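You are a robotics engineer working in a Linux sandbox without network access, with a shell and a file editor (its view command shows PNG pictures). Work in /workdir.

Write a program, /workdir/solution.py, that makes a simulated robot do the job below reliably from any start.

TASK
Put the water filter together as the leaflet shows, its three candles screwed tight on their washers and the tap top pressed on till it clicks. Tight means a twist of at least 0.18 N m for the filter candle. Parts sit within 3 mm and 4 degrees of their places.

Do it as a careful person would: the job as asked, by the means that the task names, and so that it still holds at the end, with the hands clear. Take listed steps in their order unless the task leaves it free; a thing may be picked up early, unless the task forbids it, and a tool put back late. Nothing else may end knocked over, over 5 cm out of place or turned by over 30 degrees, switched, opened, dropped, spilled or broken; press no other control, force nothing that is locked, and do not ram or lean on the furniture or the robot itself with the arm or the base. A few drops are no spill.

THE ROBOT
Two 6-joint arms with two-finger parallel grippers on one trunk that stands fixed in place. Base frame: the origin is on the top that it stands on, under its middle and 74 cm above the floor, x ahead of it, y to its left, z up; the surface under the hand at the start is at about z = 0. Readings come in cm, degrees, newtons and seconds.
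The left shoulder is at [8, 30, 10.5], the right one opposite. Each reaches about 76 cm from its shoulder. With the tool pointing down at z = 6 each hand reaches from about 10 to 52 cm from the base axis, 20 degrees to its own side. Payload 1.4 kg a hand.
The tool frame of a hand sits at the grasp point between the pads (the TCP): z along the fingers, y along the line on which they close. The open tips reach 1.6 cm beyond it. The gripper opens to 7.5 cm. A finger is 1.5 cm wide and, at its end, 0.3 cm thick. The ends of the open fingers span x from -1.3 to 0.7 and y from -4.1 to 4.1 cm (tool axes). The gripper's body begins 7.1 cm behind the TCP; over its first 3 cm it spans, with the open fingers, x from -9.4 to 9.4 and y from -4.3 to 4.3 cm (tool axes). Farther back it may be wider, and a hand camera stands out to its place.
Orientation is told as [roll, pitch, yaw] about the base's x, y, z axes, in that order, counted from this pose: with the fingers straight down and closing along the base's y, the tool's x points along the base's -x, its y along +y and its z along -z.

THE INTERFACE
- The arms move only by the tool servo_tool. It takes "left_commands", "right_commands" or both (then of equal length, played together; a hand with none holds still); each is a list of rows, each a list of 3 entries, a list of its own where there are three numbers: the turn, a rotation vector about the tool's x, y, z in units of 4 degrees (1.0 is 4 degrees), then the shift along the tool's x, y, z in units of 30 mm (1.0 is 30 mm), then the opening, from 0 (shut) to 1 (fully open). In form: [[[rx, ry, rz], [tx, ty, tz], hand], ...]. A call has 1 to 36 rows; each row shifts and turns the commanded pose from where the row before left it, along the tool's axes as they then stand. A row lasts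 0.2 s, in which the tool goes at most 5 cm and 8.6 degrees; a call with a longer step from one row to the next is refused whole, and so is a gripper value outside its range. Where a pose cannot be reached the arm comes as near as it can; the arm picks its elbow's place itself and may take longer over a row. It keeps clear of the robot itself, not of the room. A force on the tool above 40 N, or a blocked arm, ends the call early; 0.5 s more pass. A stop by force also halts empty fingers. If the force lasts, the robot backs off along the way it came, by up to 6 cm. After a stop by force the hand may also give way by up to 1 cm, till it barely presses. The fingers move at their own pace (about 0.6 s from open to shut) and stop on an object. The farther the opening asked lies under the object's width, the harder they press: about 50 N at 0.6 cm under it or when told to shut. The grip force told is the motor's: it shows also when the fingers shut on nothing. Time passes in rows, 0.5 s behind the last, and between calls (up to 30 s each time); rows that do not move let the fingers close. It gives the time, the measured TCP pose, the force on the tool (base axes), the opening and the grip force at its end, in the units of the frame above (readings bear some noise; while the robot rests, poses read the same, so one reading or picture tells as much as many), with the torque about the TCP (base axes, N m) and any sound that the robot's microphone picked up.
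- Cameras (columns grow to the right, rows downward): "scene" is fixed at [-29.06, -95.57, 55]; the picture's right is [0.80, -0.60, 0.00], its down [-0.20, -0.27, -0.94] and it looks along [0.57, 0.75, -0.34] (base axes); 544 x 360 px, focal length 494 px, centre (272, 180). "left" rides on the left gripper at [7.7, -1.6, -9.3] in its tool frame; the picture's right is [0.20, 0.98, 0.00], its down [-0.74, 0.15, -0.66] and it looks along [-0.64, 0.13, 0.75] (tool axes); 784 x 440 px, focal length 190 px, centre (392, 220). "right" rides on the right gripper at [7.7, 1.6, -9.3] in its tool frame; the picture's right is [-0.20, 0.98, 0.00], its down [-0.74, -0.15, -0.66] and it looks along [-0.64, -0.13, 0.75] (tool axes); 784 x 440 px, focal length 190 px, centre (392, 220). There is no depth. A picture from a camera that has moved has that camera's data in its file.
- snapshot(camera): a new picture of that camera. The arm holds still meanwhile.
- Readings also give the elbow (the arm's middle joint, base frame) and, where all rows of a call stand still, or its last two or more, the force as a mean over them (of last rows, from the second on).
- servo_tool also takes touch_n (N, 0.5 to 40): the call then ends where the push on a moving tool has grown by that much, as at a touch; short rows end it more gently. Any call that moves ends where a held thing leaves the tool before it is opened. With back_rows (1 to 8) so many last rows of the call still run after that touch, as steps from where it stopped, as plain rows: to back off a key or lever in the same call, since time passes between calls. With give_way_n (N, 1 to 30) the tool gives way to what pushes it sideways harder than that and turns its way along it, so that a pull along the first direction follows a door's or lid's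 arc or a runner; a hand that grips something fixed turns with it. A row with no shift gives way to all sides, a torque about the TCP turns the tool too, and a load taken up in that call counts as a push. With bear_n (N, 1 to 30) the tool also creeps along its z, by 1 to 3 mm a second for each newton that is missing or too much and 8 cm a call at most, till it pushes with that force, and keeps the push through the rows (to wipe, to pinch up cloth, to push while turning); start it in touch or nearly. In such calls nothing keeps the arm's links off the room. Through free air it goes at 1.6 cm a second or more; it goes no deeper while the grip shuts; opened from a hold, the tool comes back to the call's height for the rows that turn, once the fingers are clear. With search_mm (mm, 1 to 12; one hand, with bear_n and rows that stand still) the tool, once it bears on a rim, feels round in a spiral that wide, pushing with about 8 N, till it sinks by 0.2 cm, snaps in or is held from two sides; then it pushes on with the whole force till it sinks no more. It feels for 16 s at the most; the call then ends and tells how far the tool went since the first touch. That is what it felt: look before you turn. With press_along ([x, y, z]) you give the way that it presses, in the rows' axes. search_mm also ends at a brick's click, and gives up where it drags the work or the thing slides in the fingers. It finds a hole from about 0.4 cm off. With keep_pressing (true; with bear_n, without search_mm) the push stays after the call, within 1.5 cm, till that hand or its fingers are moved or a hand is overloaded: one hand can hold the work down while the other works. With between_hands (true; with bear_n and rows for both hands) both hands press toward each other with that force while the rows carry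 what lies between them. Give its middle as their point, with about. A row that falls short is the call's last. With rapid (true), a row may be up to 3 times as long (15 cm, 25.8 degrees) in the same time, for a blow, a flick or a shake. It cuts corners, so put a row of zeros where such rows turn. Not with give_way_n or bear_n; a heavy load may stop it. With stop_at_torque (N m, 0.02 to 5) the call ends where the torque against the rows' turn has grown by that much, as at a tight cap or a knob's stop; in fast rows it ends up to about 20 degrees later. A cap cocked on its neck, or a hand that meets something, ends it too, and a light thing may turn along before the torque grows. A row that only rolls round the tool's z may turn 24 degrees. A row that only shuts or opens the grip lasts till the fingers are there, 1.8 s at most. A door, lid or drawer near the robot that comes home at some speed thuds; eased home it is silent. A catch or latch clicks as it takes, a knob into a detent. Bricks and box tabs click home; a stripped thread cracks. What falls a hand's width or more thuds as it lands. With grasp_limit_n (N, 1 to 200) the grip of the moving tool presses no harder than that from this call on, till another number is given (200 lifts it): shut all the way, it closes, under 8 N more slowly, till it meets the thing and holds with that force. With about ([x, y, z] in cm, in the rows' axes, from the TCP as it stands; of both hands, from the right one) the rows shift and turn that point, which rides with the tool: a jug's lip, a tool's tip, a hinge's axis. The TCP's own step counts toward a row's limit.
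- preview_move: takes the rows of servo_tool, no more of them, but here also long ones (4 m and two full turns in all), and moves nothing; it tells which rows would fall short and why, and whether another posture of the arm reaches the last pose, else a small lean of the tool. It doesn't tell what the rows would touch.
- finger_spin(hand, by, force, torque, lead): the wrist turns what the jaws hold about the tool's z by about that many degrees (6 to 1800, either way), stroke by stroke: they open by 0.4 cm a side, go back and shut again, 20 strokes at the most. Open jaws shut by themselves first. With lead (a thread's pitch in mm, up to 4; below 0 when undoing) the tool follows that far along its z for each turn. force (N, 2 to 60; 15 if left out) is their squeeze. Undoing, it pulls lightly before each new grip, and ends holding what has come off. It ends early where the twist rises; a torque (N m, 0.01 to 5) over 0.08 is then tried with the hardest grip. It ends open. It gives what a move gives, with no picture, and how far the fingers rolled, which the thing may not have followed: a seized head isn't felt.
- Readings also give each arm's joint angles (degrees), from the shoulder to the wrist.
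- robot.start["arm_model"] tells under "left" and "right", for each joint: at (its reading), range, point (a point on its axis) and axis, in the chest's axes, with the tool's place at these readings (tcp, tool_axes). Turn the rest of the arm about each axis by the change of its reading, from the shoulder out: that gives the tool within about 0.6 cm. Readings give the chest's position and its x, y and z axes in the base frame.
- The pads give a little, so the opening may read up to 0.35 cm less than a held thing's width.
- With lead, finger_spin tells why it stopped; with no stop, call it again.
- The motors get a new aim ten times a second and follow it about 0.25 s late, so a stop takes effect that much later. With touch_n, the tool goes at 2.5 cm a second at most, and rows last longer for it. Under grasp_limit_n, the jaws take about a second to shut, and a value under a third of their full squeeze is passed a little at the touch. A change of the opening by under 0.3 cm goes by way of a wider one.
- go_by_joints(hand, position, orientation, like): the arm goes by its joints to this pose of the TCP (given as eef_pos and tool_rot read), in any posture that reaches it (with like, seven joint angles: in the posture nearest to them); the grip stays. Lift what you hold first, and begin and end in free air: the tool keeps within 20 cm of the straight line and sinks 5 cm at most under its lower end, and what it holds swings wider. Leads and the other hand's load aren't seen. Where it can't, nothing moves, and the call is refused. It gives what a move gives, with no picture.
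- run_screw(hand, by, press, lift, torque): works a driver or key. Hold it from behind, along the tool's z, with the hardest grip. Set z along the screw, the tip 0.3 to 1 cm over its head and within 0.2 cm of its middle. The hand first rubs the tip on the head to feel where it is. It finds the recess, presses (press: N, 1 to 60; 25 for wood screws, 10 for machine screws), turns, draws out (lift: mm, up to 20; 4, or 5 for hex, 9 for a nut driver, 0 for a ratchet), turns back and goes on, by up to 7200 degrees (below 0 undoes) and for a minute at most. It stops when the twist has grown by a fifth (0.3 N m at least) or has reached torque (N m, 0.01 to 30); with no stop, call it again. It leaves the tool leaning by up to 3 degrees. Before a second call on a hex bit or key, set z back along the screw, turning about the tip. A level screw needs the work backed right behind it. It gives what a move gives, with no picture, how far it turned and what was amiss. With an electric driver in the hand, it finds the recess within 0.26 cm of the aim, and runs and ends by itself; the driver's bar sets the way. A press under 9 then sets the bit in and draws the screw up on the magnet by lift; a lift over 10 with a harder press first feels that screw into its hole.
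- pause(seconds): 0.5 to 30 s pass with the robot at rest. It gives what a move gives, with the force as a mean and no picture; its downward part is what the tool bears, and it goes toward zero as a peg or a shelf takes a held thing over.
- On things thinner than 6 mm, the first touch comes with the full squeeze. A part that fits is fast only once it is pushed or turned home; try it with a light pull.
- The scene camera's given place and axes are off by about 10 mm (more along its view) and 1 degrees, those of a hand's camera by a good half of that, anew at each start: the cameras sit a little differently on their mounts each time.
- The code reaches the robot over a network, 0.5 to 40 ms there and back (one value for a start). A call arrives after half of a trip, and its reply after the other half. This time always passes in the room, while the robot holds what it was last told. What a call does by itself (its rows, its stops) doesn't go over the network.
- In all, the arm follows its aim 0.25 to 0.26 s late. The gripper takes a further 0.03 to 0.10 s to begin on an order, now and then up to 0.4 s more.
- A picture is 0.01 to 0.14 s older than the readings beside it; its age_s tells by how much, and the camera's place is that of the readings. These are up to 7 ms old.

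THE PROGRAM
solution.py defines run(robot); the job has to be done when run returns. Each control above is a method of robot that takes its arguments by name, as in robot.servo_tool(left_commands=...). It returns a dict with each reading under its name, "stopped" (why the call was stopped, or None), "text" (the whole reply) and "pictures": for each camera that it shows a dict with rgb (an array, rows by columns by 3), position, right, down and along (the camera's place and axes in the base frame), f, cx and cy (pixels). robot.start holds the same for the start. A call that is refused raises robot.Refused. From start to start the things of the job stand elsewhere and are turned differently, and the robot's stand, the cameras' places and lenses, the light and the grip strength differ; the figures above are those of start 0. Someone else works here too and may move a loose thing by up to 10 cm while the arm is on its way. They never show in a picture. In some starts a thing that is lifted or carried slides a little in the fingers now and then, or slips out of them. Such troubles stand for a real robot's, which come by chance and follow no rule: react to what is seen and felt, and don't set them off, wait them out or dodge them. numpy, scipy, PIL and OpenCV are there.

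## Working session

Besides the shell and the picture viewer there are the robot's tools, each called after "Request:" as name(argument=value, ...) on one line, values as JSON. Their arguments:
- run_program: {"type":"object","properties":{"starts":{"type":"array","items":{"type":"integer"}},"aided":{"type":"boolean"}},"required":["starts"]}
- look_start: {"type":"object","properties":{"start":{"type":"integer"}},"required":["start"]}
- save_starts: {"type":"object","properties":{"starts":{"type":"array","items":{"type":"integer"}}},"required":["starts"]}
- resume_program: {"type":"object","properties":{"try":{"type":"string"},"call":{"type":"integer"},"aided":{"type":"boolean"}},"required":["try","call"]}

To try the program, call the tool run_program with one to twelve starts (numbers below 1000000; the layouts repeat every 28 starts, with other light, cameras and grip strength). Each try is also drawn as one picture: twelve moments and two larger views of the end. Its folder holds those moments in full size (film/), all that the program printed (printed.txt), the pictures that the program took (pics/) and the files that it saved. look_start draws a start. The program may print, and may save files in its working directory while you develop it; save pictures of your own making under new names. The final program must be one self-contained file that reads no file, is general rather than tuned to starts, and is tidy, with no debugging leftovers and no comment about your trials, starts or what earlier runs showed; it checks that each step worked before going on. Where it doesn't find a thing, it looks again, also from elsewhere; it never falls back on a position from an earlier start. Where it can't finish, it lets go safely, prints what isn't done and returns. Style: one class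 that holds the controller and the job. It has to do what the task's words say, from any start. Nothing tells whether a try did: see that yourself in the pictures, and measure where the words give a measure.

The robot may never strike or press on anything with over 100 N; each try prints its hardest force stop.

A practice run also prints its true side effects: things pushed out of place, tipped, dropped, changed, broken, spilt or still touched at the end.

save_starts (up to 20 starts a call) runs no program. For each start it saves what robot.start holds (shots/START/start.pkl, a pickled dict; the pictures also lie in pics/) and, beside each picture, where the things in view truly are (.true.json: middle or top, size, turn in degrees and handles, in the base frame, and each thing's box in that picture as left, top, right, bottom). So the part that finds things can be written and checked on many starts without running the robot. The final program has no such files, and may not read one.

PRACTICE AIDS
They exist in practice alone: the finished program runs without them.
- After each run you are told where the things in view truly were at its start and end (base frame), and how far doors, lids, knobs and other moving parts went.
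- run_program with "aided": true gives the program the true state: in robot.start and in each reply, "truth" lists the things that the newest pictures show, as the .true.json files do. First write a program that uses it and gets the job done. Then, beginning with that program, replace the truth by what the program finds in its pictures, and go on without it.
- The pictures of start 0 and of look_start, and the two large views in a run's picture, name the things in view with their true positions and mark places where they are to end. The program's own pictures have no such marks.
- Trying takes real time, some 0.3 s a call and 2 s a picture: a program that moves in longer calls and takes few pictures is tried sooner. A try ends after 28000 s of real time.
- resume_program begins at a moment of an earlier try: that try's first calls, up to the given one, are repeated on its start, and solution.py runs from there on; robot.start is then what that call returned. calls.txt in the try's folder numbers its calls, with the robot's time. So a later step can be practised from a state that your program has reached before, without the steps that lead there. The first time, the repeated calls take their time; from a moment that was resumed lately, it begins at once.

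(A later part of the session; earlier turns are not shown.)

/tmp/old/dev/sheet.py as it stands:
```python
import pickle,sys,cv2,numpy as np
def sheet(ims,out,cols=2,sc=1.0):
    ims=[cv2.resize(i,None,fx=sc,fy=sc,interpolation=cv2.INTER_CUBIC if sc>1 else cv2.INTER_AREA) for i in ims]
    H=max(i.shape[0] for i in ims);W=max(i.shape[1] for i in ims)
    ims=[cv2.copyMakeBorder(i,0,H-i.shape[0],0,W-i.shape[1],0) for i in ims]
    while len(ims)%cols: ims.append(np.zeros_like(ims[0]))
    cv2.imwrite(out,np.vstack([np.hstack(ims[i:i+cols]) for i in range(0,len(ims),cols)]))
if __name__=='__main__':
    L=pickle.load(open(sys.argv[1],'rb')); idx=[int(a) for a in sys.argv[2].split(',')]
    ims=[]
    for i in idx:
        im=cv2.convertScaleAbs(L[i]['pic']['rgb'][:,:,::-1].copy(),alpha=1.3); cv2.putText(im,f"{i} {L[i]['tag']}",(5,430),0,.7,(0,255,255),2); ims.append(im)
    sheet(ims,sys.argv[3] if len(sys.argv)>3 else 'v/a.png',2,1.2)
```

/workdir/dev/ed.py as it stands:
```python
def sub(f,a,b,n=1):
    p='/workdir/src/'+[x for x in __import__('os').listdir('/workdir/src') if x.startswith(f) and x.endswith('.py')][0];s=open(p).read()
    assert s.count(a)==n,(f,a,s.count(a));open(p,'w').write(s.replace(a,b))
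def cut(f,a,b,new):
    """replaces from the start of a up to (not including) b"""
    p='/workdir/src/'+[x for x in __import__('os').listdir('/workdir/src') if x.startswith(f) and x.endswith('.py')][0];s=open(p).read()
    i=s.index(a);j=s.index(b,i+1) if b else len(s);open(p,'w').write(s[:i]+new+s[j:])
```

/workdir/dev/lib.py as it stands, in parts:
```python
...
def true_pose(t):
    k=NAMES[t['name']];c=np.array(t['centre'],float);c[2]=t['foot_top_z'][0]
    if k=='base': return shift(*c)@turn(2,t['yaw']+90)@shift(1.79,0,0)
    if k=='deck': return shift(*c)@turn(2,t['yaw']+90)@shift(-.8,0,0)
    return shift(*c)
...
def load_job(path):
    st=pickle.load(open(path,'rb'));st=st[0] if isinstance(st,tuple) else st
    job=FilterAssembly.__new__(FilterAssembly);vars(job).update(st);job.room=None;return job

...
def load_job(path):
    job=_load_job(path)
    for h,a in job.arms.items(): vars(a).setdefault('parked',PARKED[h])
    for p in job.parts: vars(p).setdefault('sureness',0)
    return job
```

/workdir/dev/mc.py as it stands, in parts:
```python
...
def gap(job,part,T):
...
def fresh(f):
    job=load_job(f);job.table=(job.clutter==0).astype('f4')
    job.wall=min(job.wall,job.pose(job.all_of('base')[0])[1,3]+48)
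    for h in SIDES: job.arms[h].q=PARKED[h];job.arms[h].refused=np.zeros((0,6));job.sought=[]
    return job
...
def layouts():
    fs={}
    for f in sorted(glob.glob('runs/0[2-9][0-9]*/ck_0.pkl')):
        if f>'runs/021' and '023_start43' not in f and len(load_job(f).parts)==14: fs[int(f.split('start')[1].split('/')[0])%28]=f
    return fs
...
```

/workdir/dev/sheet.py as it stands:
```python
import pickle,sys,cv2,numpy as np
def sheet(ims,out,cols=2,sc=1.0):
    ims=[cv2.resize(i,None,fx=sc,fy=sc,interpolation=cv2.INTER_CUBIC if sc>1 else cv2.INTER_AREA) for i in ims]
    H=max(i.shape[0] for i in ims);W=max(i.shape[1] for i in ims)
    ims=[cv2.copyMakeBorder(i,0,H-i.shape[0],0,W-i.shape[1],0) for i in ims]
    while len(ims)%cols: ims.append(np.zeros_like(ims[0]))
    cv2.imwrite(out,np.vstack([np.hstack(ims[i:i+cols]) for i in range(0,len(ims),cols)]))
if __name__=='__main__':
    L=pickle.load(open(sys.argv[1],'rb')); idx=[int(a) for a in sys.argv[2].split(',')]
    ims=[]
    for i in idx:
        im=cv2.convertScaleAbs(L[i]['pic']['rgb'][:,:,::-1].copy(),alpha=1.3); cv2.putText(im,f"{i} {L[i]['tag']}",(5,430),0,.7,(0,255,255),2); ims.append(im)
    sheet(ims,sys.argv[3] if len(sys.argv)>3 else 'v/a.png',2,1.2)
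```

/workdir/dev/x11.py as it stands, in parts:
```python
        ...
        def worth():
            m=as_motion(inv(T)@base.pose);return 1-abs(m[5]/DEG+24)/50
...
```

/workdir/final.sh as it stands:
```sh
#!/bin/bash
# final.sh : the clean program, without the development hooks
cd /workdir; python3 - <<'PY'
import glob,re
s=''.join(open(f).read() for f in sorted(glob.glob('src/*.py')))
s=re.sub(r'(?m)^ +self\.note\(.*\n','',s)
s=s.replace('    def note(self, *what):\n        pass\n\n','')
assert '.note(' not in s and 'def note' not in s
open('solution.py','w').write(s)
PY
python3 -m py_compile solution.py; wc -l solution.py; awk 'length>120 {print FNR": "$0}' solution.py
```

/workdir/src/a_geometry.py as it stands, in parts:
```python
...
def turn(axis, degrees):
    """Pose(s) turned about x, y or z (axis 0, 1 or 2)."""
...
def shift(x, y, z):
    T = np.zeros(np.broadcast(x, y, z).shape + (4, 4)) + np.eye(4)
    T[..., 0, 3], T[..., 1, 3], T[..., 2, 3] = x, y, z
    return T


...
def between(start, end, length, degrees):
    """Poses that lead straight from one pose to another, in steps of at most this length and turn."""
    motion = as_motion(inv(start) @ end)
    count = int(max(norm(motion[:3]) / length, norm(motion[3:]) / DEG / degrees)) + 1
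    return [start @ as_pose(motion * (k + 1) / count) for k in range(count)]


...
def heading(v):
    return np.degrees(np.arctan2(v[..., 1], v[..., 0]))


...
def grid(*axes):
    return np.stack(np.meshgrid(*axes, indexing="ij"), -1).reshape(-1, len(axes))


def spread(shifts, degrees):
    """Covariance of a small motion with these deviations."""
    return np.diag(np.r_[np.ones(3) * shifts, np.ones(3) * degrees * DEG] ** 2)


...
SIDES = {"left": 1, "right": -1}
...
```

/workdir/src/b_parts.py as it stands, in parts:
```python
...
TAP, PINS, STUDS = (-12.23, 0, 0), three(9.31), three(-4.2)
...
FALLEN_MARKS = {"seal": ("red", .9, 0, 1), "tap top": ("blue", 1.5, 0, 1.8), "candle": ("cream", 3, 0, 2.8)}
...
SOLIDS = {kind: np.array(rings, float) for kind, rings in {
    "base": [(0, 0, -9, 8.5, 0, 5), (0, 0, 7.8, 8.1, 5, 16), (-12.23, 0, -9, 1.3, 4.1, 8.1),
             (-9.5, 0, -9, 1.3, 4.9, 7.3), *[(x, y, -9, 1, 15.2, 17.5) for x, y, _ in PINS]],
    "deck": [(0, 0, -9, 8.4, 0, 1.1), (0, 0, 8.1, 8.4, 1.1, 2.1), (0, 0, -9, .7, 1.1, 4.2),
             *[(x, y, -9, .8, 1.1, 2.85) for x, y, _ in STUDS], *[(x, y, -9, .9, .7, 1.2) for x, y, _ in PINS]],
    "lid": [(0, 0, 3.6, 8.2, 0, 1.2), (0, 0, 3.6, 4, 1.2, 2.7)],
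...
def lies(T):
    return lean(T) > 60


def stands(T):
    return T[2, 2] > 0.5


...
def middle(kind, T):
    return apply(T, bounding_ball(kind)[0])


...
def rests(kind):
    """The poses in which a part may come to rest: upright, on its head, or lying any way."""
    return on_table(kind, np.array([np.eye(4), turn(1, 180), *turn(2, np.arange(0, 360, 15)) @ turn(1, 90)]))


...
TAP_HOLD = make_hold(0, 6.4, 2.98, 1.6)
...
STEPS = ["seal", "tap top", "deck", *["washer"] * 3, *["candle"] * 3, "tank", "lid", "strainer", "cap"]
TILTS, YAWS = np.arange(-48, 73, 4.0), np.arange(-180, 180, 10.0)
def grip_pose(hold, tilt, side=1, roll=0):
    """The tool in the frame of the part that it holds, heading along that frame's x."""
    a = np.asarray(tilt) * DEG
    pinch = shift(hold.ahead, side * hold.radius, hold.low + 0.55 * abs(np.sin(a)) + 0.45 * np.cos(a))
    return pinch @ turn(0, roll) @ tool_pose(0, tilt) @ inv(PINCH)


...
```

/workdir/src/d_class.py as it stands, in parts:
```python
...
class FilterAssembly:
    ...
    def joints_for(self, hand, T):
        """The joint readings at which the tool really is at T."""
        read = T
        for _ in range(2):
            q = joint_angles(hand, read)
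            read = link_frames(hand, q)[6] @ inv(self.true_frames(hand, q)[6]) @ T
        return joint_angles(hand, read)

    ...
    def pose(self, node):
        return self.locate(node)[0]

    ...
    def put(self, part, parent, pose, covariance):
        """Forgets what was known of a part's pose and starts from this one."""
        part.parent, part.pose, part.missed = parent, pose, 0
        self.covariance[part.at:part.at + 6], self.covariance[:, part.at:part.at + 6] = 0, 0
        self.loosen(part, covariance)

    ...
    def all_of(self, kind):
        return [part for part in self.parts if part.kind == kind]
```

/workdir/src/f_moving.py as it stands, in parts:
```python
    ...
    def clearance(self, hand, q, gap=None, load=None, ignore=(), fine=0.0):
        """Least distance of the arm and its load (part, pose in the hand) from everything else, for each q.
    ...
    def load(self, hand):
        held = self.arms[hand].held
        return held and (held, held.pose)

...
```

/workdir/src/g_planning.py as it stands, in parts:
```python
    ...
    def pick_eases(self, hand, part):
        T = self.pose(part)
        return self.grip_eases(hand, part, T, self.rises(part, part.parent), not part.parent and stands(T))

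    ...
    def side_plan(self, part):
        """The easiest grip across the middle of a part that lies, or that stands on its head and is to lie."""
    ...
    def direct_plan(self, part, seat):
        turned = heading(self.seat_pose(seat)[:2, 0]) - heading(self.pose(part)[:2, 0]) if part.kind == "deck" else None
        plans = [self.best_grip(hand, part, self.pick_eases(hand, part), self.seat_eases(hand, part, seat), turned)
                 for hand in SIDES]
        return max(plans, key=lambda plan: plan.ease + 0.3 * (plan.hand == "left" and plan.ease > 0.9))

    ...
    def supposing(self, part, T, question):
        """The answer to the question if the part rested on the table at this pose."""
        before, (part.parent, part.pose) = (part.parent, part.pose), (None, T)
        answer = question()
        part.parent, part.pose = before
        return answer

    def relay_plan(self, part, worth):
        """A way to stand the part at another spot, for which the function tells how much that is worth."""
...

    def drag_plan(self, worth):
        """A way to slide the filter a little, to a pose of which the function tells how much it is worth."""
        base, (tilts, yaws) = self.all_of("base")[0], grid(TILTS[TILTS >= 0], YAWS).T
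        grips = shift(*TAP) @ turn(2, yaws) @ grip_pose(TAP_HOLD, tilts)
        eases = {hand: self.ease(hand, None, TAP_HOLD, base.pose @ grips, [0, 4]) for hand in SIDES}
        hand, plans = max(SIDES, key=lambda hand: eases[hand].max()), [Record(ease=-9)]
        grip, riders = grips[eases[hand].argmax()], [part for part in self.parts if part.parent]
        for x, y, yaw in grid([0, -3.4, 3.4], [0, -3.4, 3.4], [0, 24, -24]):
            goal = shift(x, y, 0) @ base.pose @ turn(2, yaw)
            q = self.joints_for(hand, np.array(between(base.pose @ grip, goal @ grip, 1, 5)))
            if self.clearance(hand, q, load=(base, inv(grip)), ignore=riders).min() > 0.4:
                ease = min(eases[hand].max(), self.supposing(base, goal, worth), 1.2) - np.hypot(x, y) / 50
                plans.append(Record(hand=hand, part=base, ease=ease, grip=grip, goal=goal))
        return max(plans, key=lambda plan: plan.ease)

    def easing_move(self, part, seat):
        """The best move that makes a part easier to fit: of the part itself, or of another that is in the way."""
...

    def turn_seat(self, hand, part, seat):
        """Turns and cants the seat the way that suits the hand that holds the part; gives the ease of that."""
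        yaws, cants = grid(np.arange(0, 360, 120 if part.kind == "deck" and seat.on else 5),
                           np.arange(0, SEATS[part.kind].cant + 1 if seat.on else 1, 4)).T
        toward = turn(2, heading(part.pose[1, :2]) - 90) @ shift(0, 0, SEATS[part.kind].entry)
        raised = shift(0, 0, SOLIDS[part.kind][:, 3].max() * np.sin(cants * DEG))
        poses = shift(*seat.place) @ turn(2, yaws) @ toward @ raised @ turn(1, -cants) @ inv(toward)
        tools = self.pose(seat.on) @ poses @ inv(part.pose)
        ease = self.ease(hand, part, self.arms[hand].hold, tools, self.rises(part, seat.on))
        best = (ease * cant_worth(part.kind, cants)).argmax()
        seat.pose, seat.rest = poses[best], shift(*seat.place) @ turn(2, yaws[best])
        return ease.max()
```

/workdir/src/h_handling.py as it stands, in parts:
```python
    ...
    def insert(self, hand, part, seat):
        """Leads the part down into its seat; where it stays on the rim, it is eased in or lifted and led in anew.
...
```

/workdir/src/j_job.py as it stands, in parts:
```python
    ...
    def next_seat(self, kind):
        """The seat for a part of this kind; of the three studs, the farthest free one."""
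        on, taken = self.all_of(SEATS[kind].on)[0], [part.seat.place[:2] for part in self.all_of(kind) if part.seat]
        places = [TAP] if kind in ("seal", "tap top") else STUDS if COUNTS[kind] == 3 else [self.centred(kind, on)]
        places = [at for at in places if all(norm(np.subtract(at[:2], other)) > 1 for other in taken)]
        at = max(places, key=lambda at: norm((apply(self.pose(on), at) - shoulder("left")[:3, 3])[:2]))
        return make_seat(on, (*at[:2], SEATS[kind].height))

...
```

```bash
cd /workdir; ./final.sh; grep -v " look " runs/049_start123/notes.txt | cut -c1-200 | head -40; cat dev/lib.py
```

```text
2138 solution.py
6 MOUNT left (np.float64(0.88), np.float64(0.5)) [0 0 0]
checkpoint 0 call 22
22 STEP seal t 50.5 cpu 12
22 plan seal [54.9 -4.5 -0. ] right 1.47  tilt 37 yaw 50 
25 MISHAP strainer None n69 sh0.99 col1.00 sur13 ok -> n69 sh0.99 col1.00 sur1 ok [-0.4  -0.05  0.11] [-0.2  0.  -0. ]
30 shut 1.18 52.3 [0.4, -0.2, 0.2] tip 1.49 [([54.3, -5.5, 1.3], 11)]
38 hover seal est [-0.12  0.03  2.04] [0.2 0.1 0.1] sig [0.07 0.06 0.04] true [0.04 0.01 2.1 ] 1 0 F [-0.2, -0.8, 1.2]
39 hover seal est [-0.05  0.03  1.98] [0.1 0.1 0. ] sig [0.07 0.06 0.04] true [0.   0.11 2.1 ] 1 0 F [-0.8, -1.7, -0.4]
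40 lower seal est [-0.03  0.05  1.05] [ 0.4 -0.   0. ] sig [0.08 0.08 0.06] true [0.   0.11 1.1 ] 1 0 F [-0.4, -0.1, 3.6] 0.48 0
41 lower seal est [-0.06  0.07  0.35] [-0.1  0.3 -0. ] sig [0.09 0.08 0.07] true [0.13 0.05 0.4 ] 1 0 F [0.5, 0.0, 0.8] 0.48 0.3
42 lower seal est [-0.08  0.02 -0.08] [0.2 0.2 0. ] sig [0.09 0.09 0.08] true [0.04 0.01 0.  ] 1 0 F [0.0, 0.8, 2.4] -0.35 0
46 seated seal est [-0.03  0.02 -0.13] [ 0.4 -0.1 -0. ] sig [0.17 0.16 0.11] true [0.04 0.01 0.  ] 0 0 F [0.0, 0.5, -0.3]
checkpoint 1 call 46
46 STEP tap top t 90.0 cpu 15
46 plan tap top [19.2 -6.4 -0. ] left 1.61  tilt 32 yaw 0 
58 shut 2.92 51.8 [0.4, -1.0, 0.8] tip 0.89 [([18.9, -6.6, 1.6], 0)]
59 MISS 0.65 [0.1, 0.3, -0.7]
66 hover tap top est [ 0.05 -0.04  2.98] [-0.2 -0.2 -0.2] sig [0.07 0.03 0.03] true [ 0.14 -0.    3.  ] 0 0 F [0.2, -1.0, 0.2]
67 lower tap top est [0.   0.08 1.42] [ 0.  -0.1 -0.2] sig [0.08 0.05 0.05] true [0.04 0.1  1.5 ] 1 0 F [-0.6, -1.1, 0.2] 1.38 0
68 lower tap top est [ 0.01 -0.02  0.82] [-0.1 -0.1 -0.3] sig [0.08 0.06 0.06] true [ 0.14 -0.    0.9 ] 1 0 F [-0.7, -1.3, 1.8] 0.52 0
69 servo_tool HEARD snap STOPPED None
69 lower tap top est [-0.01 -0.02 -0.09] [-0.2 -0.  -0.2] sig [0.09 0.07 0.06] true [ 0.04 -0.    0.  ] 1 0 F [-0.1, -1.0, -0.7] -0.35 0
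73 seated tap top est [-0.03 -0.   -0.02] [ 0.1 -1.5 -0. ] sig [0.17 0.08 0.1 ] true [0.04 0.   0.  ] 0 0 F [1.8, -0.9, -0.2]
checkpoint 2 call 73
73 STEP deck t 130.1 cpu 18
73 plan deck [23.8 30.5  0. ] left 1.63  tilt 36 yaw 60 
80 shut 1.34 52.2 [-0.7, 0.2, 1.1] tip 2.29 [([24.1, 29.1, 2.1], 0)]
81 MISS 0.62 [-0.2, 0.4, -2.5]
87 hover deck est [-0.03  0.05  1.43] [-0.9  0.1 -0.3] sig [0.04 0.04 0.06] true [-0.06  0.09  1.2 ] 1 0 F [2.0, -1.0, -0.9]
88 lower deck est [0.04 0.02 0.34] [-0.3 -0.1 -0.2] sig [0.07 0.06 0.08] true [-0.1  -0.04  0.2 ] 1 0 F [1.2, -0.8, -0.3] 0.5 0
89 lower deck est [0.08 0.08 0.02] [ 0.5 -0.2 -0.2] sig [0.07 0.07 0.08] true [-0.01  0.01 -0.  ] 0 0 F [0.5, 0.0, 0.4] -0.35 0
92 MISS 0.67 [-1.4, 1.9, -1.8]
93 seated deck est [ 0.05  0.01 -0.05] [ 0.2 -0.2 -0.1] sig [0.05 0.05 0.05] true [-0.01  0.01  0.  ] 0 0 F [-1.4, 1.9, -1.8]
checkpoint 3 call 93
93 STEP washer t 159.3 cpu 21
93 plan washer [ 20.7 -14.8  -0. ] left 1.68  tilt 40 yaw -70 
102 shut 3.59 52.1 [-0.3, 0.9, 1.5] tip 0.06 [([20.3, -15.3, 0.4], 1)]
103 MISS 0.62 [0.9, -0.7, -0.2]
110 hover washer est [ 0.08 -0.08  2.01] [-0.2 -0.  -0. ] sig [0.04 0.06 0.03] true [ 0.11 -0.24  2.  ] 0 0 F [1.0, -1.4, 1.3]
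111 hover washer est [ 0.01 -0.05  2.08] [-0.  0.  0.] sig [0.05 0.07 0.05] true [ 0.02 -0.2   2.1 ] 0 0 F [-2.2, 1.9, -1.3]
import glob,pickle,sys,time,json,os
exec(compile(''.join(open(f).read() for f in sorted(glob.glob('/workdir/src/*.py'))),'/workdir/solution.py','exec'))
from sheet import sheet
np.set_printoptions(linewidth=200,suppress=True,precision=2)
NAMES={'water filter base':'base','tap seal':'seal','tap top':'tap top','candle deck':'deck','sealing washer':'washer','upper tank':'tank','filter lid':'lid','strainer cup':'strainer','filler cap':'cap','filter candle':'candle'}
def true_pose(t):
    k=NAMES[t['name']];c=np.array(t['centre'],float);c[2]=t['foot_top_z'][0]
    if k=='base': return shift(*c)@turn(2,t['yaw']+90)@shift(1.79,0,0)
    if k=='deck': return shift(*c)@turn(2,t['yaw']+90)@shift(-.8,0,0)
    return shift(*c)
def draw(job,view,sc=2):
    im=cv2.resize(cv2.convertScaleAbs(view.rgb[:,:,::-1]*(1-.3*(view.free[...,None]==0)),alpha=1.3),None,fx=sc,fy=sc,interpolation=cv2.INTER_CUBIC)
    C=job.pose(job.arms[view.hand].camera)
    for p in job.parts:
        e=expected_edges(view,C,p.kind,job.pose(p),job.scene(p))
        if e is None: continue
        u=project(view,apply(inv(C)@job.pose(p),e.points));off,ok=edge_offsets(view,u,e,2)
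        for a,o,g in zip(u,off,ok): cv2.circle(im,tuple(int(b) for b in ((a+.5)*sc-.5).round()),1,(0,255,0) if g and abs(o)<.8 else (0,255,255) if g else (0,0,255),-1)
    return im
def fs(f): return 'none' if f is None else f'n{f.count} sh{f.share:.2f} col{f.colours:.2f} sur{f.surprise:.0f}{f" m{f.marks}:{f.marks_share:.2f}" if f.marks>3 else ""} {"ok" if f.good else "BAD"}'
def load_log(run):
    L=pickle.load(open(f'runs/{run}/log.pkl','rb'))
    for c in ('left','right','scene'):
        files=sorted(glob.glob(f'runs/{run}/pics/*_{c}.png'),key=lambda f:int(os.path.basename(f).split('_')[0]))
        ps=[r['pictures'][c] for name,kw,r in L if c in r['pictures']]
        for p,f in zip(ps[::-1],files[::-1]): p['rgb']=cv2.imread(f)[:,:,::-1].copy()
    return L
class Replay:
    def __init__(s,L): s.L=L;s.n=0;s.start=L[0][2];s.Refused=RuntimeError
    def __getattr__(s,name):
        def call(**kw):
            s.n+=1;assert s.L[s.n][0]==name,(s.n,name,s.L[s.n][0]);return s.L[s.n][2]
        return call
def rescan(L,note=None,each=None,stop=None):
    """runs the estimator over a log's pictures, whatever moves were made"""
    job=FilterAssembly(Record(start=L[0][2]))
    if note: job.note=note
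    for h in SIDES:
        v=job.scan(h,L[0][2]['pictures'][h])
        if each: each(job,v,0)
    for n,(name,kw,r) in enumerate(L[:stop]):
        if name=='servo_tool': job.take_reading(r,'left' if 'left_commands' in kw else 'right',[])
        if name=='snapshot' and kw['camera']!='scene':
            v=job.scan(kw['camera'],r['pictures'][kw['camera']])
            if each: each(job,v,n)
    return job
def room_picture(job):
    im=cv2.applyColorMap((job.clutter*8).clip(0,255).astype('u1'),cv2.COLORMAP_JET);im=cv2.resize(im,None,fx=4,fy=4,interpolation=0)
    px=lambda x,y:(int((y+75.5)*4),int((x+10.5)*4))
    for p in job.parts: cv2.circle(im,px(*job.pose(p)[:2,3]),int(SOLIDS[p.kind][0,3]*4),(255,255,255),1)
    cv2.line(im,px(80,-75),px(80,job.wall),(0,255,0));cv2.line(im,px(-10,job.wall),px(80,job.wall),(0,255,0))
    return im[::-1,::-1].copy()
def load_job(path):
    st=pickle.load(open(path,'rb'));st=st[0] if isinstance(st,tuple) else st
    job=FilterAssembly.__new__(FilterAssembly);vars(job).update(st);job.room=None;return job

_load_job=load_job
def load_job(path):
    job=_load_job(path)
    for h,a in job.arms.items(): vars(a).setdefault('parked',PARKED[h])
    for p in job.parts: vars(p).setdefault('sureness',0)
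    return job
```

```bash
cd /workdir; cat dev/mc.py; cat > dev/t60.py <<'EOF'
from lib import *
job=load_job('runs/049_start123/ck_0.pkl');part=job.all_of('seal')[0];seat=job.next_seat('seal')
print(job.all_of('base')[0].pose[:3,3],heading(job.all_of('base')[0].pose[:2,0]),part.pose[:3,3])
for rest in rests('seal')[2::2]:
    part.pose=shift(48,-7.7,0)@rest;t=time.time()
    plan=job.direct_plan(part,seat);acc=[round(job.pick_eases(h,part).max(),2) for h in SIDES]
    side=job.side_plan(part).ease
    mv=job.easing_move(part,seat) if plan.ease<.7 else plan
    print(round(heading(part.pose[:2,2])),'direct',round(plan.ease,2),'access',acc,'side',round(side,2),'move',getattr(getattr(mv,'part',None),'kind',None),round(mv.ease,2),round(time.time()-t,1))
EOF
python3 dev/t60.py
```

```text
"""virtual planning after a part was slid by someone: mc.py KIND N"""
from lib import *
from multiprocessing import Pool
def gap(job,part,T):
    g=99
    for a in solids(part.kind,T):
        for o in job.parts:
            if o is part: continue
            for b in solids(o.kind,job.pose(o)):
                if a[4]<b[5] and b[4]<a[5]: g=min(g,norm(a[:2]-b[:2])-a[3]-b[3])
    room=distance_transform_edt((job.clutter==0)&(TABLE[...,1]<job.wall))
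    c=(T[:2,3]-TABLE[0,0]).round().astype(int)
    g=min(g,room[c[0],c[1]]-SOLIDS[part.kind][0,3])
    for f in FEET: g=min(g,norm(T[:2,3]-f[:2])-f[3]-SOLIDS[part.kind][0,3])
    return g
def virtual(job,steps=STEPS):
    out=[]
    for kind in steps:
        for _ in range(5):
            seat=job.next_seat(kind)
            plan=max((job.direct_plan(p,seat) for p in job.all_of(kind) if not p.seat),key=lambda p:p.ease)
            if plan.ease>=.7 or _==4: break
            mv=job.easing_move(plan.part,seat)
            if mv.ease<max(plan.ease+.2,.15): break
            out.append(f'{kind}({plan.ease:.1f}):mv {mv.part.kind} {mv.ease:.1f}')
            if getattr(mv,'goal',None) is not None: mv.part.pose=mv.goal
            elif mv.spot is None: return out+['side'],True
            else: mv.part.pose=shift(*mv.spot,0)@turn(2,heading(mv.part.pose[:2,0]))
        part=plan.part
        if plan.ease<.15:
            picks=[job.pick_eases(h,part).max() for h in SIDES];places=[job.seat_eases(h,part,seat).max() for h in SIDES]
            return out+[f'FAIL {kind} {job.pose(part)[:2,3].round(0)} pick {np.round(picks,1)} place {np.round(places,1)}'],False
        job.put(part,seat.on,seat.pose,spread(.05,.2));part.seat=seat
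        if kind=='candle':
            w=max(job.best_stroke(h,part).worth for h in SIDES)
            if w<20: out.append(f'stroke {w:.0f}')
    return out,True
def fresh(f):
    job=load_job(f);job.table=(job.clutter==0).astype('f4')
    job.wall=min(job.wall,job.pose(job.all_of('base')[0])[1,3]+48)
    for h in SIDES: job.arms[h].q=PARKED[h];job.arms[h].refused=np.zeros((0,6));job.sought=[]
    return job
def one(a):
    f,seed=a;job=fresh(f);rng=np.random.default_rng(seed)
    part=job.all_of(sys.argv[1])[seed%COUNTS[sys.argv[1]]]
    for _ in range(200):
        d=rng.uniform(5,10)*turn(2,rng.uniform(0,360))[:3,0];T=shift(*d)@part.pose@turn(2,rng.uniform(-9,9))
        if gap(job,part,T)>1: break
    else: return a,None,['no room'],True
    part.pose=T;t=time.time();o,ok=virtual(job)
    return a,T[:2,3].round(0),o+[f'{time.time()-t:.0f}s'],ok
def layouts():
    fs={}
    for f in sorted(glob.glob('runs/0[2-9][0-9]*/ck_0.pkl')):
        if f>'runs/021' and '023_start43' not in f and len(load_job(f).parts)==14: fs[int(f.split('start')[1].split('/')[0])%28]=f
    return fs
if __name__=='__main__':
    fs=layouts();n=int(sys.argv[2]);jobs=[(fs[s%28],s) for s in (range(n) if len(sys.argv)<4 else map(int,sys.argv[3:]))];bad=0
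    for (f,s),at,o,ok in Pool(2).imap(one,jobs):
        bad+=not ok
        if not ok or any('stroke' in x or 'base' in x for x in o) or len(sys.argv)>3: print(s,f[5:-9],at,' | '.join(o),flush=True)
    print(bad,'of',len(jobs))
[41.85  0.88  0.  ] 1.3240388716264295 [54.86 -4.54 -0.  ]
0 direct -0.8 access [np.float64(-1.0), np.float64(-1.0)] side -0.09 move seal -0.09 0.8
30 direct -0.8 access [np.float64(-1.0), np.float64(-1.0)] side -0.09 move seal -0.09 0.8
60 direct -0.8 access [np.float64(-1.0), np.float64(-1.0)] side 0.04 move seal 0.04 1.0
90 direct -0.8 access [np.float64(-1.0), np.float64(-1.0)] side 0.09 move seal 0.09 1.1
120 direct -0.8 access [np.float64(-1.0), np.float64(-1.0)] side 0.07 move seal 0.07 1.1
150 direct -0.8 access [np.float64(-1.0), np.float64(-1.0)] side -0.09 move seal -0.09 1.3
180 direct -0.8 access [np.float64(-1.0), np.float64(-1.0)] side -0.09 move base 0.64 1.3
-150 direct 0.29 access [np.float64(-1.0), np.float64(0.27)] side -0.09 move seal 0.29 3.5
-120 direct 0.4 access [np.float64(-1.0), np.float64(0.45)] side 0.04 move seal 0.44 3.5
-90 direct 0.41 access [np.float64(-1.0), np.float64(0.51)] side 0.09 move strainer 1.04 8.4
-60 direct -0.8 access [np.float64(-1.0), np.float64(-1.0)] side 0.07 move strainer 0.45 5.0
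-30 direct -0.8 access [np.float64(-1.0), np.float64(-1.0)] side -0.09 move seal -0.09 0.8
```

```bash
cd /workdir; cat > dev/mc2.py <<'EOF'
"""virtual planning after a part has come to rest near the base: mc2.py KIND N [seeds]"""
from mc import *
def one2(a):
    f,seed=a;job=fresh(f);rng=np.random.default_rng(seed);kind=sys.argv[1];base=job.all_of('base')[0]
    for k in STEPS[:STEPS.index(kind)]:
        seat=job.next_seat(k);p=[p for p in job.all_of(k) if not p.seat][0];job.put(p,seat.on,seat.pose,spread(.05,.2));p.seat=seat
    part=job.all_of(kind)[0]
    for _ in range(500):
        W=rests(kind);rest=W[rng.integers(2,len(W))] if kind in FALLEN_MARKS and rng.random()<.8 else W[0]
        T=base.pose@turn(2,rng.uniform(0,360))@shift(8.5+SOLIDS[kind][0,3]+rng.uniform(0,5),0,0);T=shift(*T[:2,3],0)@rest
        if gap(job,part,T)>.15: break
    else: return a,None,['no room'],True
    part.pose=T;t=time.time();out=[];seat=job.next_seat(kind);ok=False;g=gap(job,part,T)
    for _ in range(6):
        seat=job.next_seat(kind);plan=job.direct_plan(part,seat)
        mv=job.easing_move(part,seat) if plan.ease<.7 else plan
        if mv.ease<max(plan.ease+.2,.15): ok=plan.ease>=.15;out.append(f'direct {plan.ease:.1f}');break
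        out.append(f'mv {mv.part.kind} {mv.ease:.1f}')
        if getattr(mv,'goal',None) is not None: out[-1]+=str((mv.goal-base.pose)[:2,3].round(0));mv.part.pose=mv.goal
        elif mv.part is part: ok=True;break
        else: mv.part.pose=shift(*mv.spot,0)@turn(2,heading(mv.part.pose[:2,0]))
    d=middle(kind,T)-load_job(f).all_of('base')[0].pose[:3,3]
    return a,f'at {middle(kind,T)[:2].round(0)} dir {heading(d):.0f} gap {g:.1f} axis {heading(T[:2,2]) if lies(T) else np.nan:.0f}',out+[f'{time.time()-t:.0f}s'],ok
if __name__=='__main__':
    fs=layouts();n=int(sys.argv[2]);jobs=[(fs[s%28],s) for s in (range(n) if len(sys.argv)<4 else map(int,sys.argv[3:]))];bad=0;drags=0
    for (f,s),at,o,ok in Pool(2).imap(one2,jobs):
        bad+=not ok;drags+=any('base' in x for x in o)
        if not ok or len(sys.argv)>3: print(s,f[5:-9],at,' | '.join(o),flush=True)
    print(sys.argv[1],bad,'of',len(jobs),'fail; drags',drags)
EOF
export OMP_NUM_THREADS=1 OPENBLAS_NUM_THREADS=1; time python3 dev/mc2.py seal 56; for k in "tap top" washer candle; do python3 dev/mc2.py "$k" 28 | tail -1; done
```

```text
2 042_start646 at [46.  5.] dir -67 gap 0.4 axis 30 direct -0.8 | 1s
10 042_start654 at [49. 11.] dir 50 gap 3.0 axis -75 direct -0.8 | 1s
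12 039_start628 at [49. 13.] dir 63 gap 0.7 axis -15 direct -0.8 | 1s
22 043_start638 at [47. 19.] dir 31 gap 2.4 axis -135 direct -0.8 | 1s
23 041_start639 at [48. 23.] dir 47 gap 0.4 axis 150 direct -0.8 | 1s
26 041_start642 at [53. 22.] dir 28 gap 2.7 axis -165 direct -0.8 | 1s
29 043_start617 at [30. 38.] dir -171 gap 0.4 axis -150 direct -0.8 | 1s
30 042_start646 at [52. 20.] dir 34 gap 2.5 axis -90 direct -0.8 | 1s
32 038_start620 at [34. 33.] dir 135 gap 0.8 axis -60 direct -0.8 | 1s
36 042_start652 at [50. -4.] dir -39 gap 1.2 axis 150 direct -0.8 | 1s
seal 10 of 56 fail; drags 5
tap top 5 of 28 fail; drags 5
washer 0 of 28 fail; drags 6
candle 5 of 28 fail; drags 0
real	1m32.937s
user	2m56.919s
sys	0m1.041s
```

```bash
cd /workdir; cp -r src /tmp/src_bak9; cat > dev/_e.py <<'EOF'
from ed import *
cut('g', '''    def drag_plan(self, worth):''', '''    def turn_seat(''', '''    def drag_plan(self, part, worth):
        """A way to slide the filter away from a part, to a pose of which the function tells how much it is worth."""
        base, (tilts, yaws) = self.all_of("base")[0], grid(TILTS[TILTS >= 0], YAWS).T
        grips = shift(*TAP) @ turn(2, yaws) @ grip_pose(TAP_HOLD, tilts)
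        eases = {hand: self.ease(hand, None, TAP_HOLD, base.pose @ grips, [0, 4]) for hand in SIDES}
        hand, best = max(SIDES, key=lambda hand: eases[hand].max()), Record(ease=-9)
        grip, riders = grips[eases[hand].argmax()], [other for other in self.parts if other.parent]
        away = heading(base.pose[:2, 3] - self.pose(part)[:2, 3])
        for way, aside, yaw in grid([0, 4, 7], [0, -35, 35, -70, 70], [0, 24, -24]):
            goal = shift(*turn(2, away + aside)[:3, 0] * way) @ base.pose @ turn(2, yaw)
            most = min(eases[hand].max(), 1.0) - way / 50 - abs(yaw) / 1000
            if most <= best.ease or aside and not way:
                continue
            q = self.joints_for(hand, np.array(between(base.pose @ grip, goal @ grip, 1, 5)))
            free = self.clearance(hand, q, load=(base, inv(grip)), ignore=riders)
            if (free > np.minimum(0.15 * np.arange(1, len(q) + 1), 0.4)).all():
                ease = min(self.supposing(base, goal, worth) - way / 50, most)
                best = max(best, Record(hand=hand, part=base, ease=ease, grip=grip, goal=goal), key=lambda p: p.ease)
        return best

    def access(self, part):
        """The ease of the best grip on a part that rests on the table."""
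        sideways = [] if stands(self.pose(part)) else [self.side_plan(part).ease]
        return max([self.pick_eases(hand, part).max() for hand in SIDES] + sideways)

    def easing_move(self, part, seat):
        """The best move that makes a part easier to fit: of the part itself, or of another that is in the way."""
        def access():
            return self.access(part)
        moves, now = [self.relay_plan(part, lambda: self.direct_plan(part, seat).ease)], access()
        if not stands(self.pose(part)) and moves[0].ease < 0.7:
            moves.append(self.side_plan(part))
        for other in self.parts if now < 0.8 else []:
            if (other is not part and not other.parent and other.kind != "base"
                    and self.supposing(other, shift(-99, 0, 0), access) > now + 0.4):
                moves.append(self.relay_plan(other, access))
        if max(now, *(move.ease for move in moves)) < 0.2:
            moves.append(self.drag_plan(part, access))
        return max(moves, key=lambda move: move.ease)

''')
sub('g','''    def access(self, part):
        """The ease of the best grip on a part that rests on the table."""
        sideways = [] if stands(self.pose(part)) else [self.side_plan(part).ease]
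        return max([self.pick_eases(hand, part).max() for hand in SIDES] + sideways)

''','')
sub('g','''            return self.access(part)
''','''            sideways = [] if stands(self.pose(part)) else [self.side_plan(part).ease]
            return max([self.pick_eases(hand, part).max() for hand in SIDES] + sideways)
''')
EOF
cd dev && python3 _e.py; cd ..; export OMP_NUM_THREADS=1 OPENBLAS_NUM_THREADS=1; python3 dev/t60.py; time python3 dev/mc2.py seal 56; for k in "tap top" washer candle; do python3 dev/mc2.py "$k" 28 ; done
```

```text
[41.85  0.88  0.  ] 1.3240388716264295 [54.86 -4.54 -0.  ]
0 direct -0.8 access [np.float64(-1.0), np.float64(-1.0)] side -0.09 move base 0.92 1.1
30 direct -0.8 access [np.float64(-1.0), np.float64(-1.0)] side -0.09 move base 0.92 1.0
60 direct -0.8 access [np.float64(-1.0), np.float64(-1.0)] side 0.04 move base 0.92 1.3
90 direct -0.8 access [np.float64(-1.0), np.float64(-1.0)] side 0.09 move base 0.92 1.4
120 direct -0.8 access [np.float64(-1.0), np.float64(-1.0)] side 0.07 move base 0.86 2.7
150 direct -0.8 access [np.float64(-1.0), np.float64(-1.0)] side -0.09 move base 0.86 2.6
180 direct -0.8 access [np.float64(-1.0), np.float64(-1.0)] side -0.09 move base 0.92 1.3
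-150 direct 0.29 access [np.float64(-1.0), np.float64(0.27)] side -0.09 move seal 0.29 3.5
-120 direct 0.4 access [np.float64(-1.0), np.float64(0.45)] side 0.04 move seal 0.44 3.7
-90 direct 0.41 access [np.float64(-1.0), np.float64(0.51)] side 0.09 move strainer 1.04 9.6
-60 direct -0.8 access [np.float64(-1.0), np.float64(-1.0)] side 0.07 move base 0.86 2.3
-30 direct -0.8 access [np.float64(-1.0), np.float64(-1.0)] side -0.09 move base 0.86 2.2
seal 0 of 56 fail; drags 14
tap top 0 of 28 fail; drags 9
washer 0 of 28 fail; drags 6
19 037_start607 at [57. 17.] dir -30 gap 0.6 axis -60 direct -0.8 | 1s
candle 1 of 28 fail; drags 4
real	1m43.957s
user	3m19.622s
sys	0m0.951s
```

```bash
cd /workdir; sed -n '/DRAGPLAN/,$p' runs/047_start665/notes.txt | cut -c1-220 | head -60; python3 - <<'EOF'
import sys;sys.path.insert(0,'dev')
from lib import *
L=pickle.load(open('runs/047_start665/log.pkl','rb'))
for n,(name,kw,r) in enumerate(L):
    if 20<=n<=42 or n>64:
        b=[t for t in r.get('truth',[]) if t['name']=='water filter base']
        h='left' if not kw or 'left_commands' in kw else 'right'
        if name=='servo_tool': print(n,h,r[h+'_eef_pos'],r[h+'_tool_rot'],r[h+'_finger_gap'],r[h+'_contact_force'],b and (true_pose(b[0])[:2,3],b[0]['yaw']+90,b[0]['tilt']))
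EOF
```

```text
DRAGPLAN 0.9319999999999999
22 look left 
24 look left 
30 look left strainer n12 sh1.00 col0.38 sur0 BAD
30 SETBACK the base is not where it was ['drag', 'confirm']
checkpoint s30 call 30
32 look left 
34 look left 
40 look left 
40 SETBACK the base is not where it was ['drag', 'confirm']
checkpoint s40 call 40
42 look left 
44 look left 
50 look left 
50 SETBACK the base is not where it was ['drag', 'confirm']
checkpoint s50 call 50
52 look left 
54 look left 
60 MISHAP base None n207 sh0.85 col0.96 sur12 m28:0.78 ok -> n210 sh0.87 col0.96 sur7 m31:0.80 ok [-0.42  2.26 -0.03] [0.1 0.2 7.8]
60 look left 
60 SETBACK the base is not where it was ['drag', 'confirm']
checkpoint s60 call 60
62 look left 
64 look left 
70 look left candle n60 sh0.93 col0.93 sur1 ok
DRAGPLAN 0.9999999999999999
72 look left 
75 MOVED water filter base [33.3, 10.2, 8.8] [34.0, 11.3, 8.8] -109.0 -129.0 0 ([25.67, 18.41, 7.31], [21.23, -42.73, 35.41])
78 look left 
checkpoint end call 79
20 right [21.24, -42.76, 35.4] [-0.7, -52.0, -39.1] 7.49 [-0.7, -0.7, 0.2] (array([34.09, 10.37]), -1.0, 0)
21 left [19.05, 12.69, 21.2] [-1.6, -41.3, -18.0] 4.6 [0.3, -0.1, -0.9] (array([34.09, 10.37]), -1.0, 0)
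23 left [22.0, 11.55, 11.5] [-1.2, -41.3, -18.0] 4.6 [-0.1, -0.4, 0.3] (array([34.09, 10.37]), -1.0, 0)
25 left [21.93, 11.62, 7.39] [-1.3, -41.3, -18.1] 4.6 [0.2, -0.7, 0.6] (array([34.09, 10.37]), -1.0, 0)
26 left [21.96, 11.61, 7.39] [-1.6, -41.3, -17.8] 2.76 [-1.0, -1.6, 1.4] (array([34.09, 10.37]), -1.0, 0)
27 left [22.7, 13.03, 7.31] [-5.7, -40.6, -37.7] 2.79 [-3.5, -1.0, 1.1] (array([34.56, 10.09]), -10.0, 0)
28 left [22.95, 13.14, 7.29] [-4.4, -41.0, -40.1] 4.62 [-0.2, -0.2, 0.6] (array([34.56, 10.09]), -10.0, 0)
29 left [22.85, 13.23, 10.71] [-3.7, -35.4, -40.4] 4.62 [0.3, 0.6, -0.2] (array([34.56, 10.09]), -10.0, 0)
31 left [22.9, 13.29, 14.7] [-3.7, -35.5, -40.4] 4.62 [-2.0, -0.9, -0.6] (array([34.56, 10.09]), -10.0, 0)
33 left [22.52, 13.25, 11.41] [-2.5, -40.6, -26.7] 4.62 [0.7, 0.4, 0.3] (array([34.56, 10.09]), -10.0, 0)
35 left [22.48, 13.23, 7.38] [-2.5, -40.6, -26.7] 4.62 [0.1, -0.4, 0.9] (array([34.56, 10.09]), -10.0, 0)
36 left [22.44, 13.17, 7.35] [-2.7, -40.7, -26.3] 2.76 [-0.1, 1.8, 1.1] (array([34.56, 10.09]), -10.0, 0)
37 left [22.77, 13.37, 7.32] [-5.3, -40.1, -37.2] 2.81 [-3.8, -0.4, 2.9] (array([34.65, 10.03]), -12.0, 0)
38 left [22.78, 13.4, 7.33] [-5.2, -40.1, -37.1] 4.62 [0.3, 0.4, -0.1] (array([34.65, 10.03]), -12.0, 0)
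39 left [22.71, 13.33, 10.68] [-4.4, -34.4, -37.5] 4.62 [-0.2, 0.4, 0.4] (array([34.65, 10.03]), -12.0, 0)
41 left [21.19, 14.85, 14.03] [-3.6, -28.3, -37.8] 4.62 [0.6, -1.3, -0.4] (array([34.65, 10.03]), -12.0, 0)
65 left [23.11, 14.22, 7.26] [-3.6, -40.7, -32.3] 4.58 [0.0, -0.9, 0.5] (array([34.91,  9.68]), -17.0, 0)
66 left [23.11, 14.21, 7.25] [-3.5, -40.7, -32.2] 2.79 [-0.2, 0.1, 1.4] (array([34.91,  9.68]), -17.0, 0)
67 left [23.13, 14.33, 7.24] [-4.2, -40.2, -35.4] 2.79 [-0.8, 2.7, 2.2] (array([34.99,  9.62]), -19.0, 0)
68 left [23.03, 14.01, 7.04] [-3.4, -40.3, -39.2] 4.59 [-0.1, -0.1, 0.5] (array([34.99,  9.62]), -19.0, 0)
69 left [21.67, 15.36, 9.97] [-2.7, -34.5, -39.7] 4.59 [0.3, -1.4, -0.7] (array([34.99,  9.62]), -19.0, 0)
71 left [23.5, 14.37, 11.29] [-0.7, -41.0, -5.9] 4.59 [1.1, 1.1, -0.9] (array([34.99,  9.62]), -19.0, 0)
73 left [23.47, 14.3, 7.5] [-1.1, -41.2, -5.6] 4.59 [-0.3, -0.4, 0.4] (array([34.99,  9.62]), -19.0, 0)
74 left [23.48, 14.3, 7.46] [-1.0, -41.2, -5.9] 2.79 [1.0, -0.5, 0.6] (array([34.99,  9.62]), -19.0, 0)
75 left [25.67, 18.41, 7.31] [-5.8, -40.8, -25.1] 2.79 [1.3, -0.1, 0.3] (array([35.39, 10.17]), -39.0, 0)
76 left [25.79, 18.58, 7.29] [-4.1, -41.0, -27.7] 4.6 [0.3, 0.0, -0.8] (array([35.39, 10.17]), -39.0, 0)
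77 left [25.73, 18.69, 10.7] [-3.7, -35.5, -28.2] 4.6 [-0.3, 0.3, 0.3] (array([35.39, 10.17]), -39.0, 0)
79 left [25.15, 35.33, 35.62] [-0.1, -52.4, 15.0] 4.6 [-0.3, 0.7, 2.3] (array([35.39, 10.17]), -39.0, 0)
```

```bash
cd /workdir; ls; ls src dev; wc -l src/*; cat final.sh; cat build.sh; diff <(cat /tmp/src_bak9/g_planning.py) src/g_planning.py
```

```text
__pycache__
build.sh
dev
final.sh
pics
runs
shots
solution.py
src
start0
v
dev:
_e.py
_q.py
aims.py
armov.py
armpics.py
ba.py
body.pkl
calls.py
cast.py
col.py
det.py
det2.py
det3.py
det4.py
dump.py
ed.py
endoff.py
err.py
err2.py
errs.py
finger.py
fit0.py
harness.py
held.py
k.py
kin.py
layouts.py
layouts2.py
lib.py
lk.py
mc.py
mc2.py
mkq.py
mnt.py
mnt2.py
mounts.pkl
msgs.py
n.sh
ov.py
plans.py
rect.py
refind.py
rq.py
s.sh
seatz.py
shapes0.py
sheet.py
slips.py
spin.py
study.pkl
sv.py
t1.py
t10.py
t11.py
t12.py
t13.py
t14.py
t15.py
t16.py
t17.py
t18.py
t19.py
t2.py
t20.py
t21.py
t22.py
t23.py
t24.py
t25.py
t26.py
t27.py
t28.py
t29.py
t3.py
t4.py
t40.py
t41.py
t42.py
t43.py
t44.py
t5.py
t50.py
t51.py
t52.py
t53.py
t54.py
t55.py
t56.py
t6.py
t60.py
t7.py
t8.py
t9.py
tankc.py
tight.py
tr.py
truejob.py
tw.py
vis0.py
x1.py
x10.py
x11.py
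x12.py
x13.py
x2.py
x3.py
x4.py
x5.py
x6.py
x7.py
x8.py
x9.py
x_lib.py
zoom.py

src:
a_geometry.py
b_parts.py
c_vision.py
d_class.py
e_seeing.py
f_moving.py
g_planning.py
h_handling.py
i_screwing.py
j_job.py
   215 src/a_geometry.py
   187 src/b_parts.py
   291 src/c_vision.py
   148 src/d_class.py
   330 src/e_seeing.py
   374 src/f_moving.py
   180 src/g_planning.py
   198 src/h_handling.py
    91 src/i_screwing.py
   151 src/j_job.py
  2165 total
#!/bin/bash
# final.sh : the clean program, without the development hooks
cd /workdir; python3 - <<'PY'
import glob,re
s=''.join(open(f).read() for f in sorted(glob.glob('src/*.py')))
s=re.sub(r'(?m)^ +self\.note\(.*\n','',s)
s=s.replace('    def note(self, *what):\n        pass\n\n','')
assert '.note(' not in s and 'def note' not in s
open('solution.py','w').write(s)
PY
python3 -m py_compile solution.py; wc -l solution.py; awk 'length>120 {print FNR": "$0}' solution.py
#!/bin/bash
# build.sh [extra files] : concatenates src into solution.py
cd /workdir; cat src/*.py "$@" > solution.py; python3 -m py_compile solution.py
133,134c133,134
<     def drag_plan(self, worth):
<         """A way to slide the filter a little, to a pose of which the function tells how much it is worth."""
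---
>     def drag_plan(self, part, worth):
>         """A way to slide the filter away from a part, to a pose of which the function tells how much it is worth."""
138,141c138,145
<         hand, plans = max(SIDES, key=lambda hand: eases[hand].max()), [Record(ease=-9)]
<         grip, riders = grips[eases[hand].argmax()], [part for part in self.parts if part.parent]
<         for x, y, yaw in grid([0, -3.4, 3.4], [0, -3.4, 3.4], [0, 24, -24]):
<             goal = shift(x, y, 0) @ base.pose @ turn(2, yaw)
---
>         hand, best = max(SIDES, key=lambda hand: eases[hand].max()), Record(ease=-9)
>         grip, riders = grips[eases[hand].argmax()], [other for other in self.parts if other.parent]
>         away = heading(base.pose[:2, 3] - self.pose(part)[:2, 3])
>         for way, aside, yaw in grid([0, 4, 7], [0, -35, 35, -70, 70], [0, 24, -24]):
>             goal = shift(*turn(2, away + aside)[:3, 0] * way) @ base.pose @ turn(2, yaw)
>             most = min(eases[hand].max(), 1.0) - way / 50 - abs(yaw) / 1000
>             if most <= best.ease or aside and not way:
>                 continue
143,146c147,151
<             if self.clearance(hand, q, load=(base, inv(grip)), ignore=riders).min() > 0.4:
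<                 ease = min(eases[hand].max(), self.supposing(base, goal, worth), 1.2) - np.hypot(x, y) / 50
<                 plans.append(Record(hand=hand, part=base, ease=ease, grip=grip, goal=goal))
<         return max(plans, key=lambda plan: plan.ease)
---
>             free = self.clearance(hand, q, load=(base, inv(grip)), ignore=riders)
>             if (free > np.minimum(0.15 * np.arange(1, len(q) + 1), 0.4)).all():
>                 ease = min(self.supposing(base, goal, worth) - way / 50, most)
>                 best = max(best, Record(hand=hand, part=base, ease=ease, grip=grip, goal=goal), key=lambda p: p.ease)
>         return best
151c156,157
<             return max(self.pick_eases(hand, part).max() for hand in SIDES)
---
>             sideways = [] if stands(self.pose(part)) else [self.side_plan(part).ease]
>             return max([self.pick_eases(hand, part).max() for hand in SIDES] + sideways)
160c166
<             moves.append(self.drag_plan(access))
---
>             moves.append(self.drag_plan(part, access))
```

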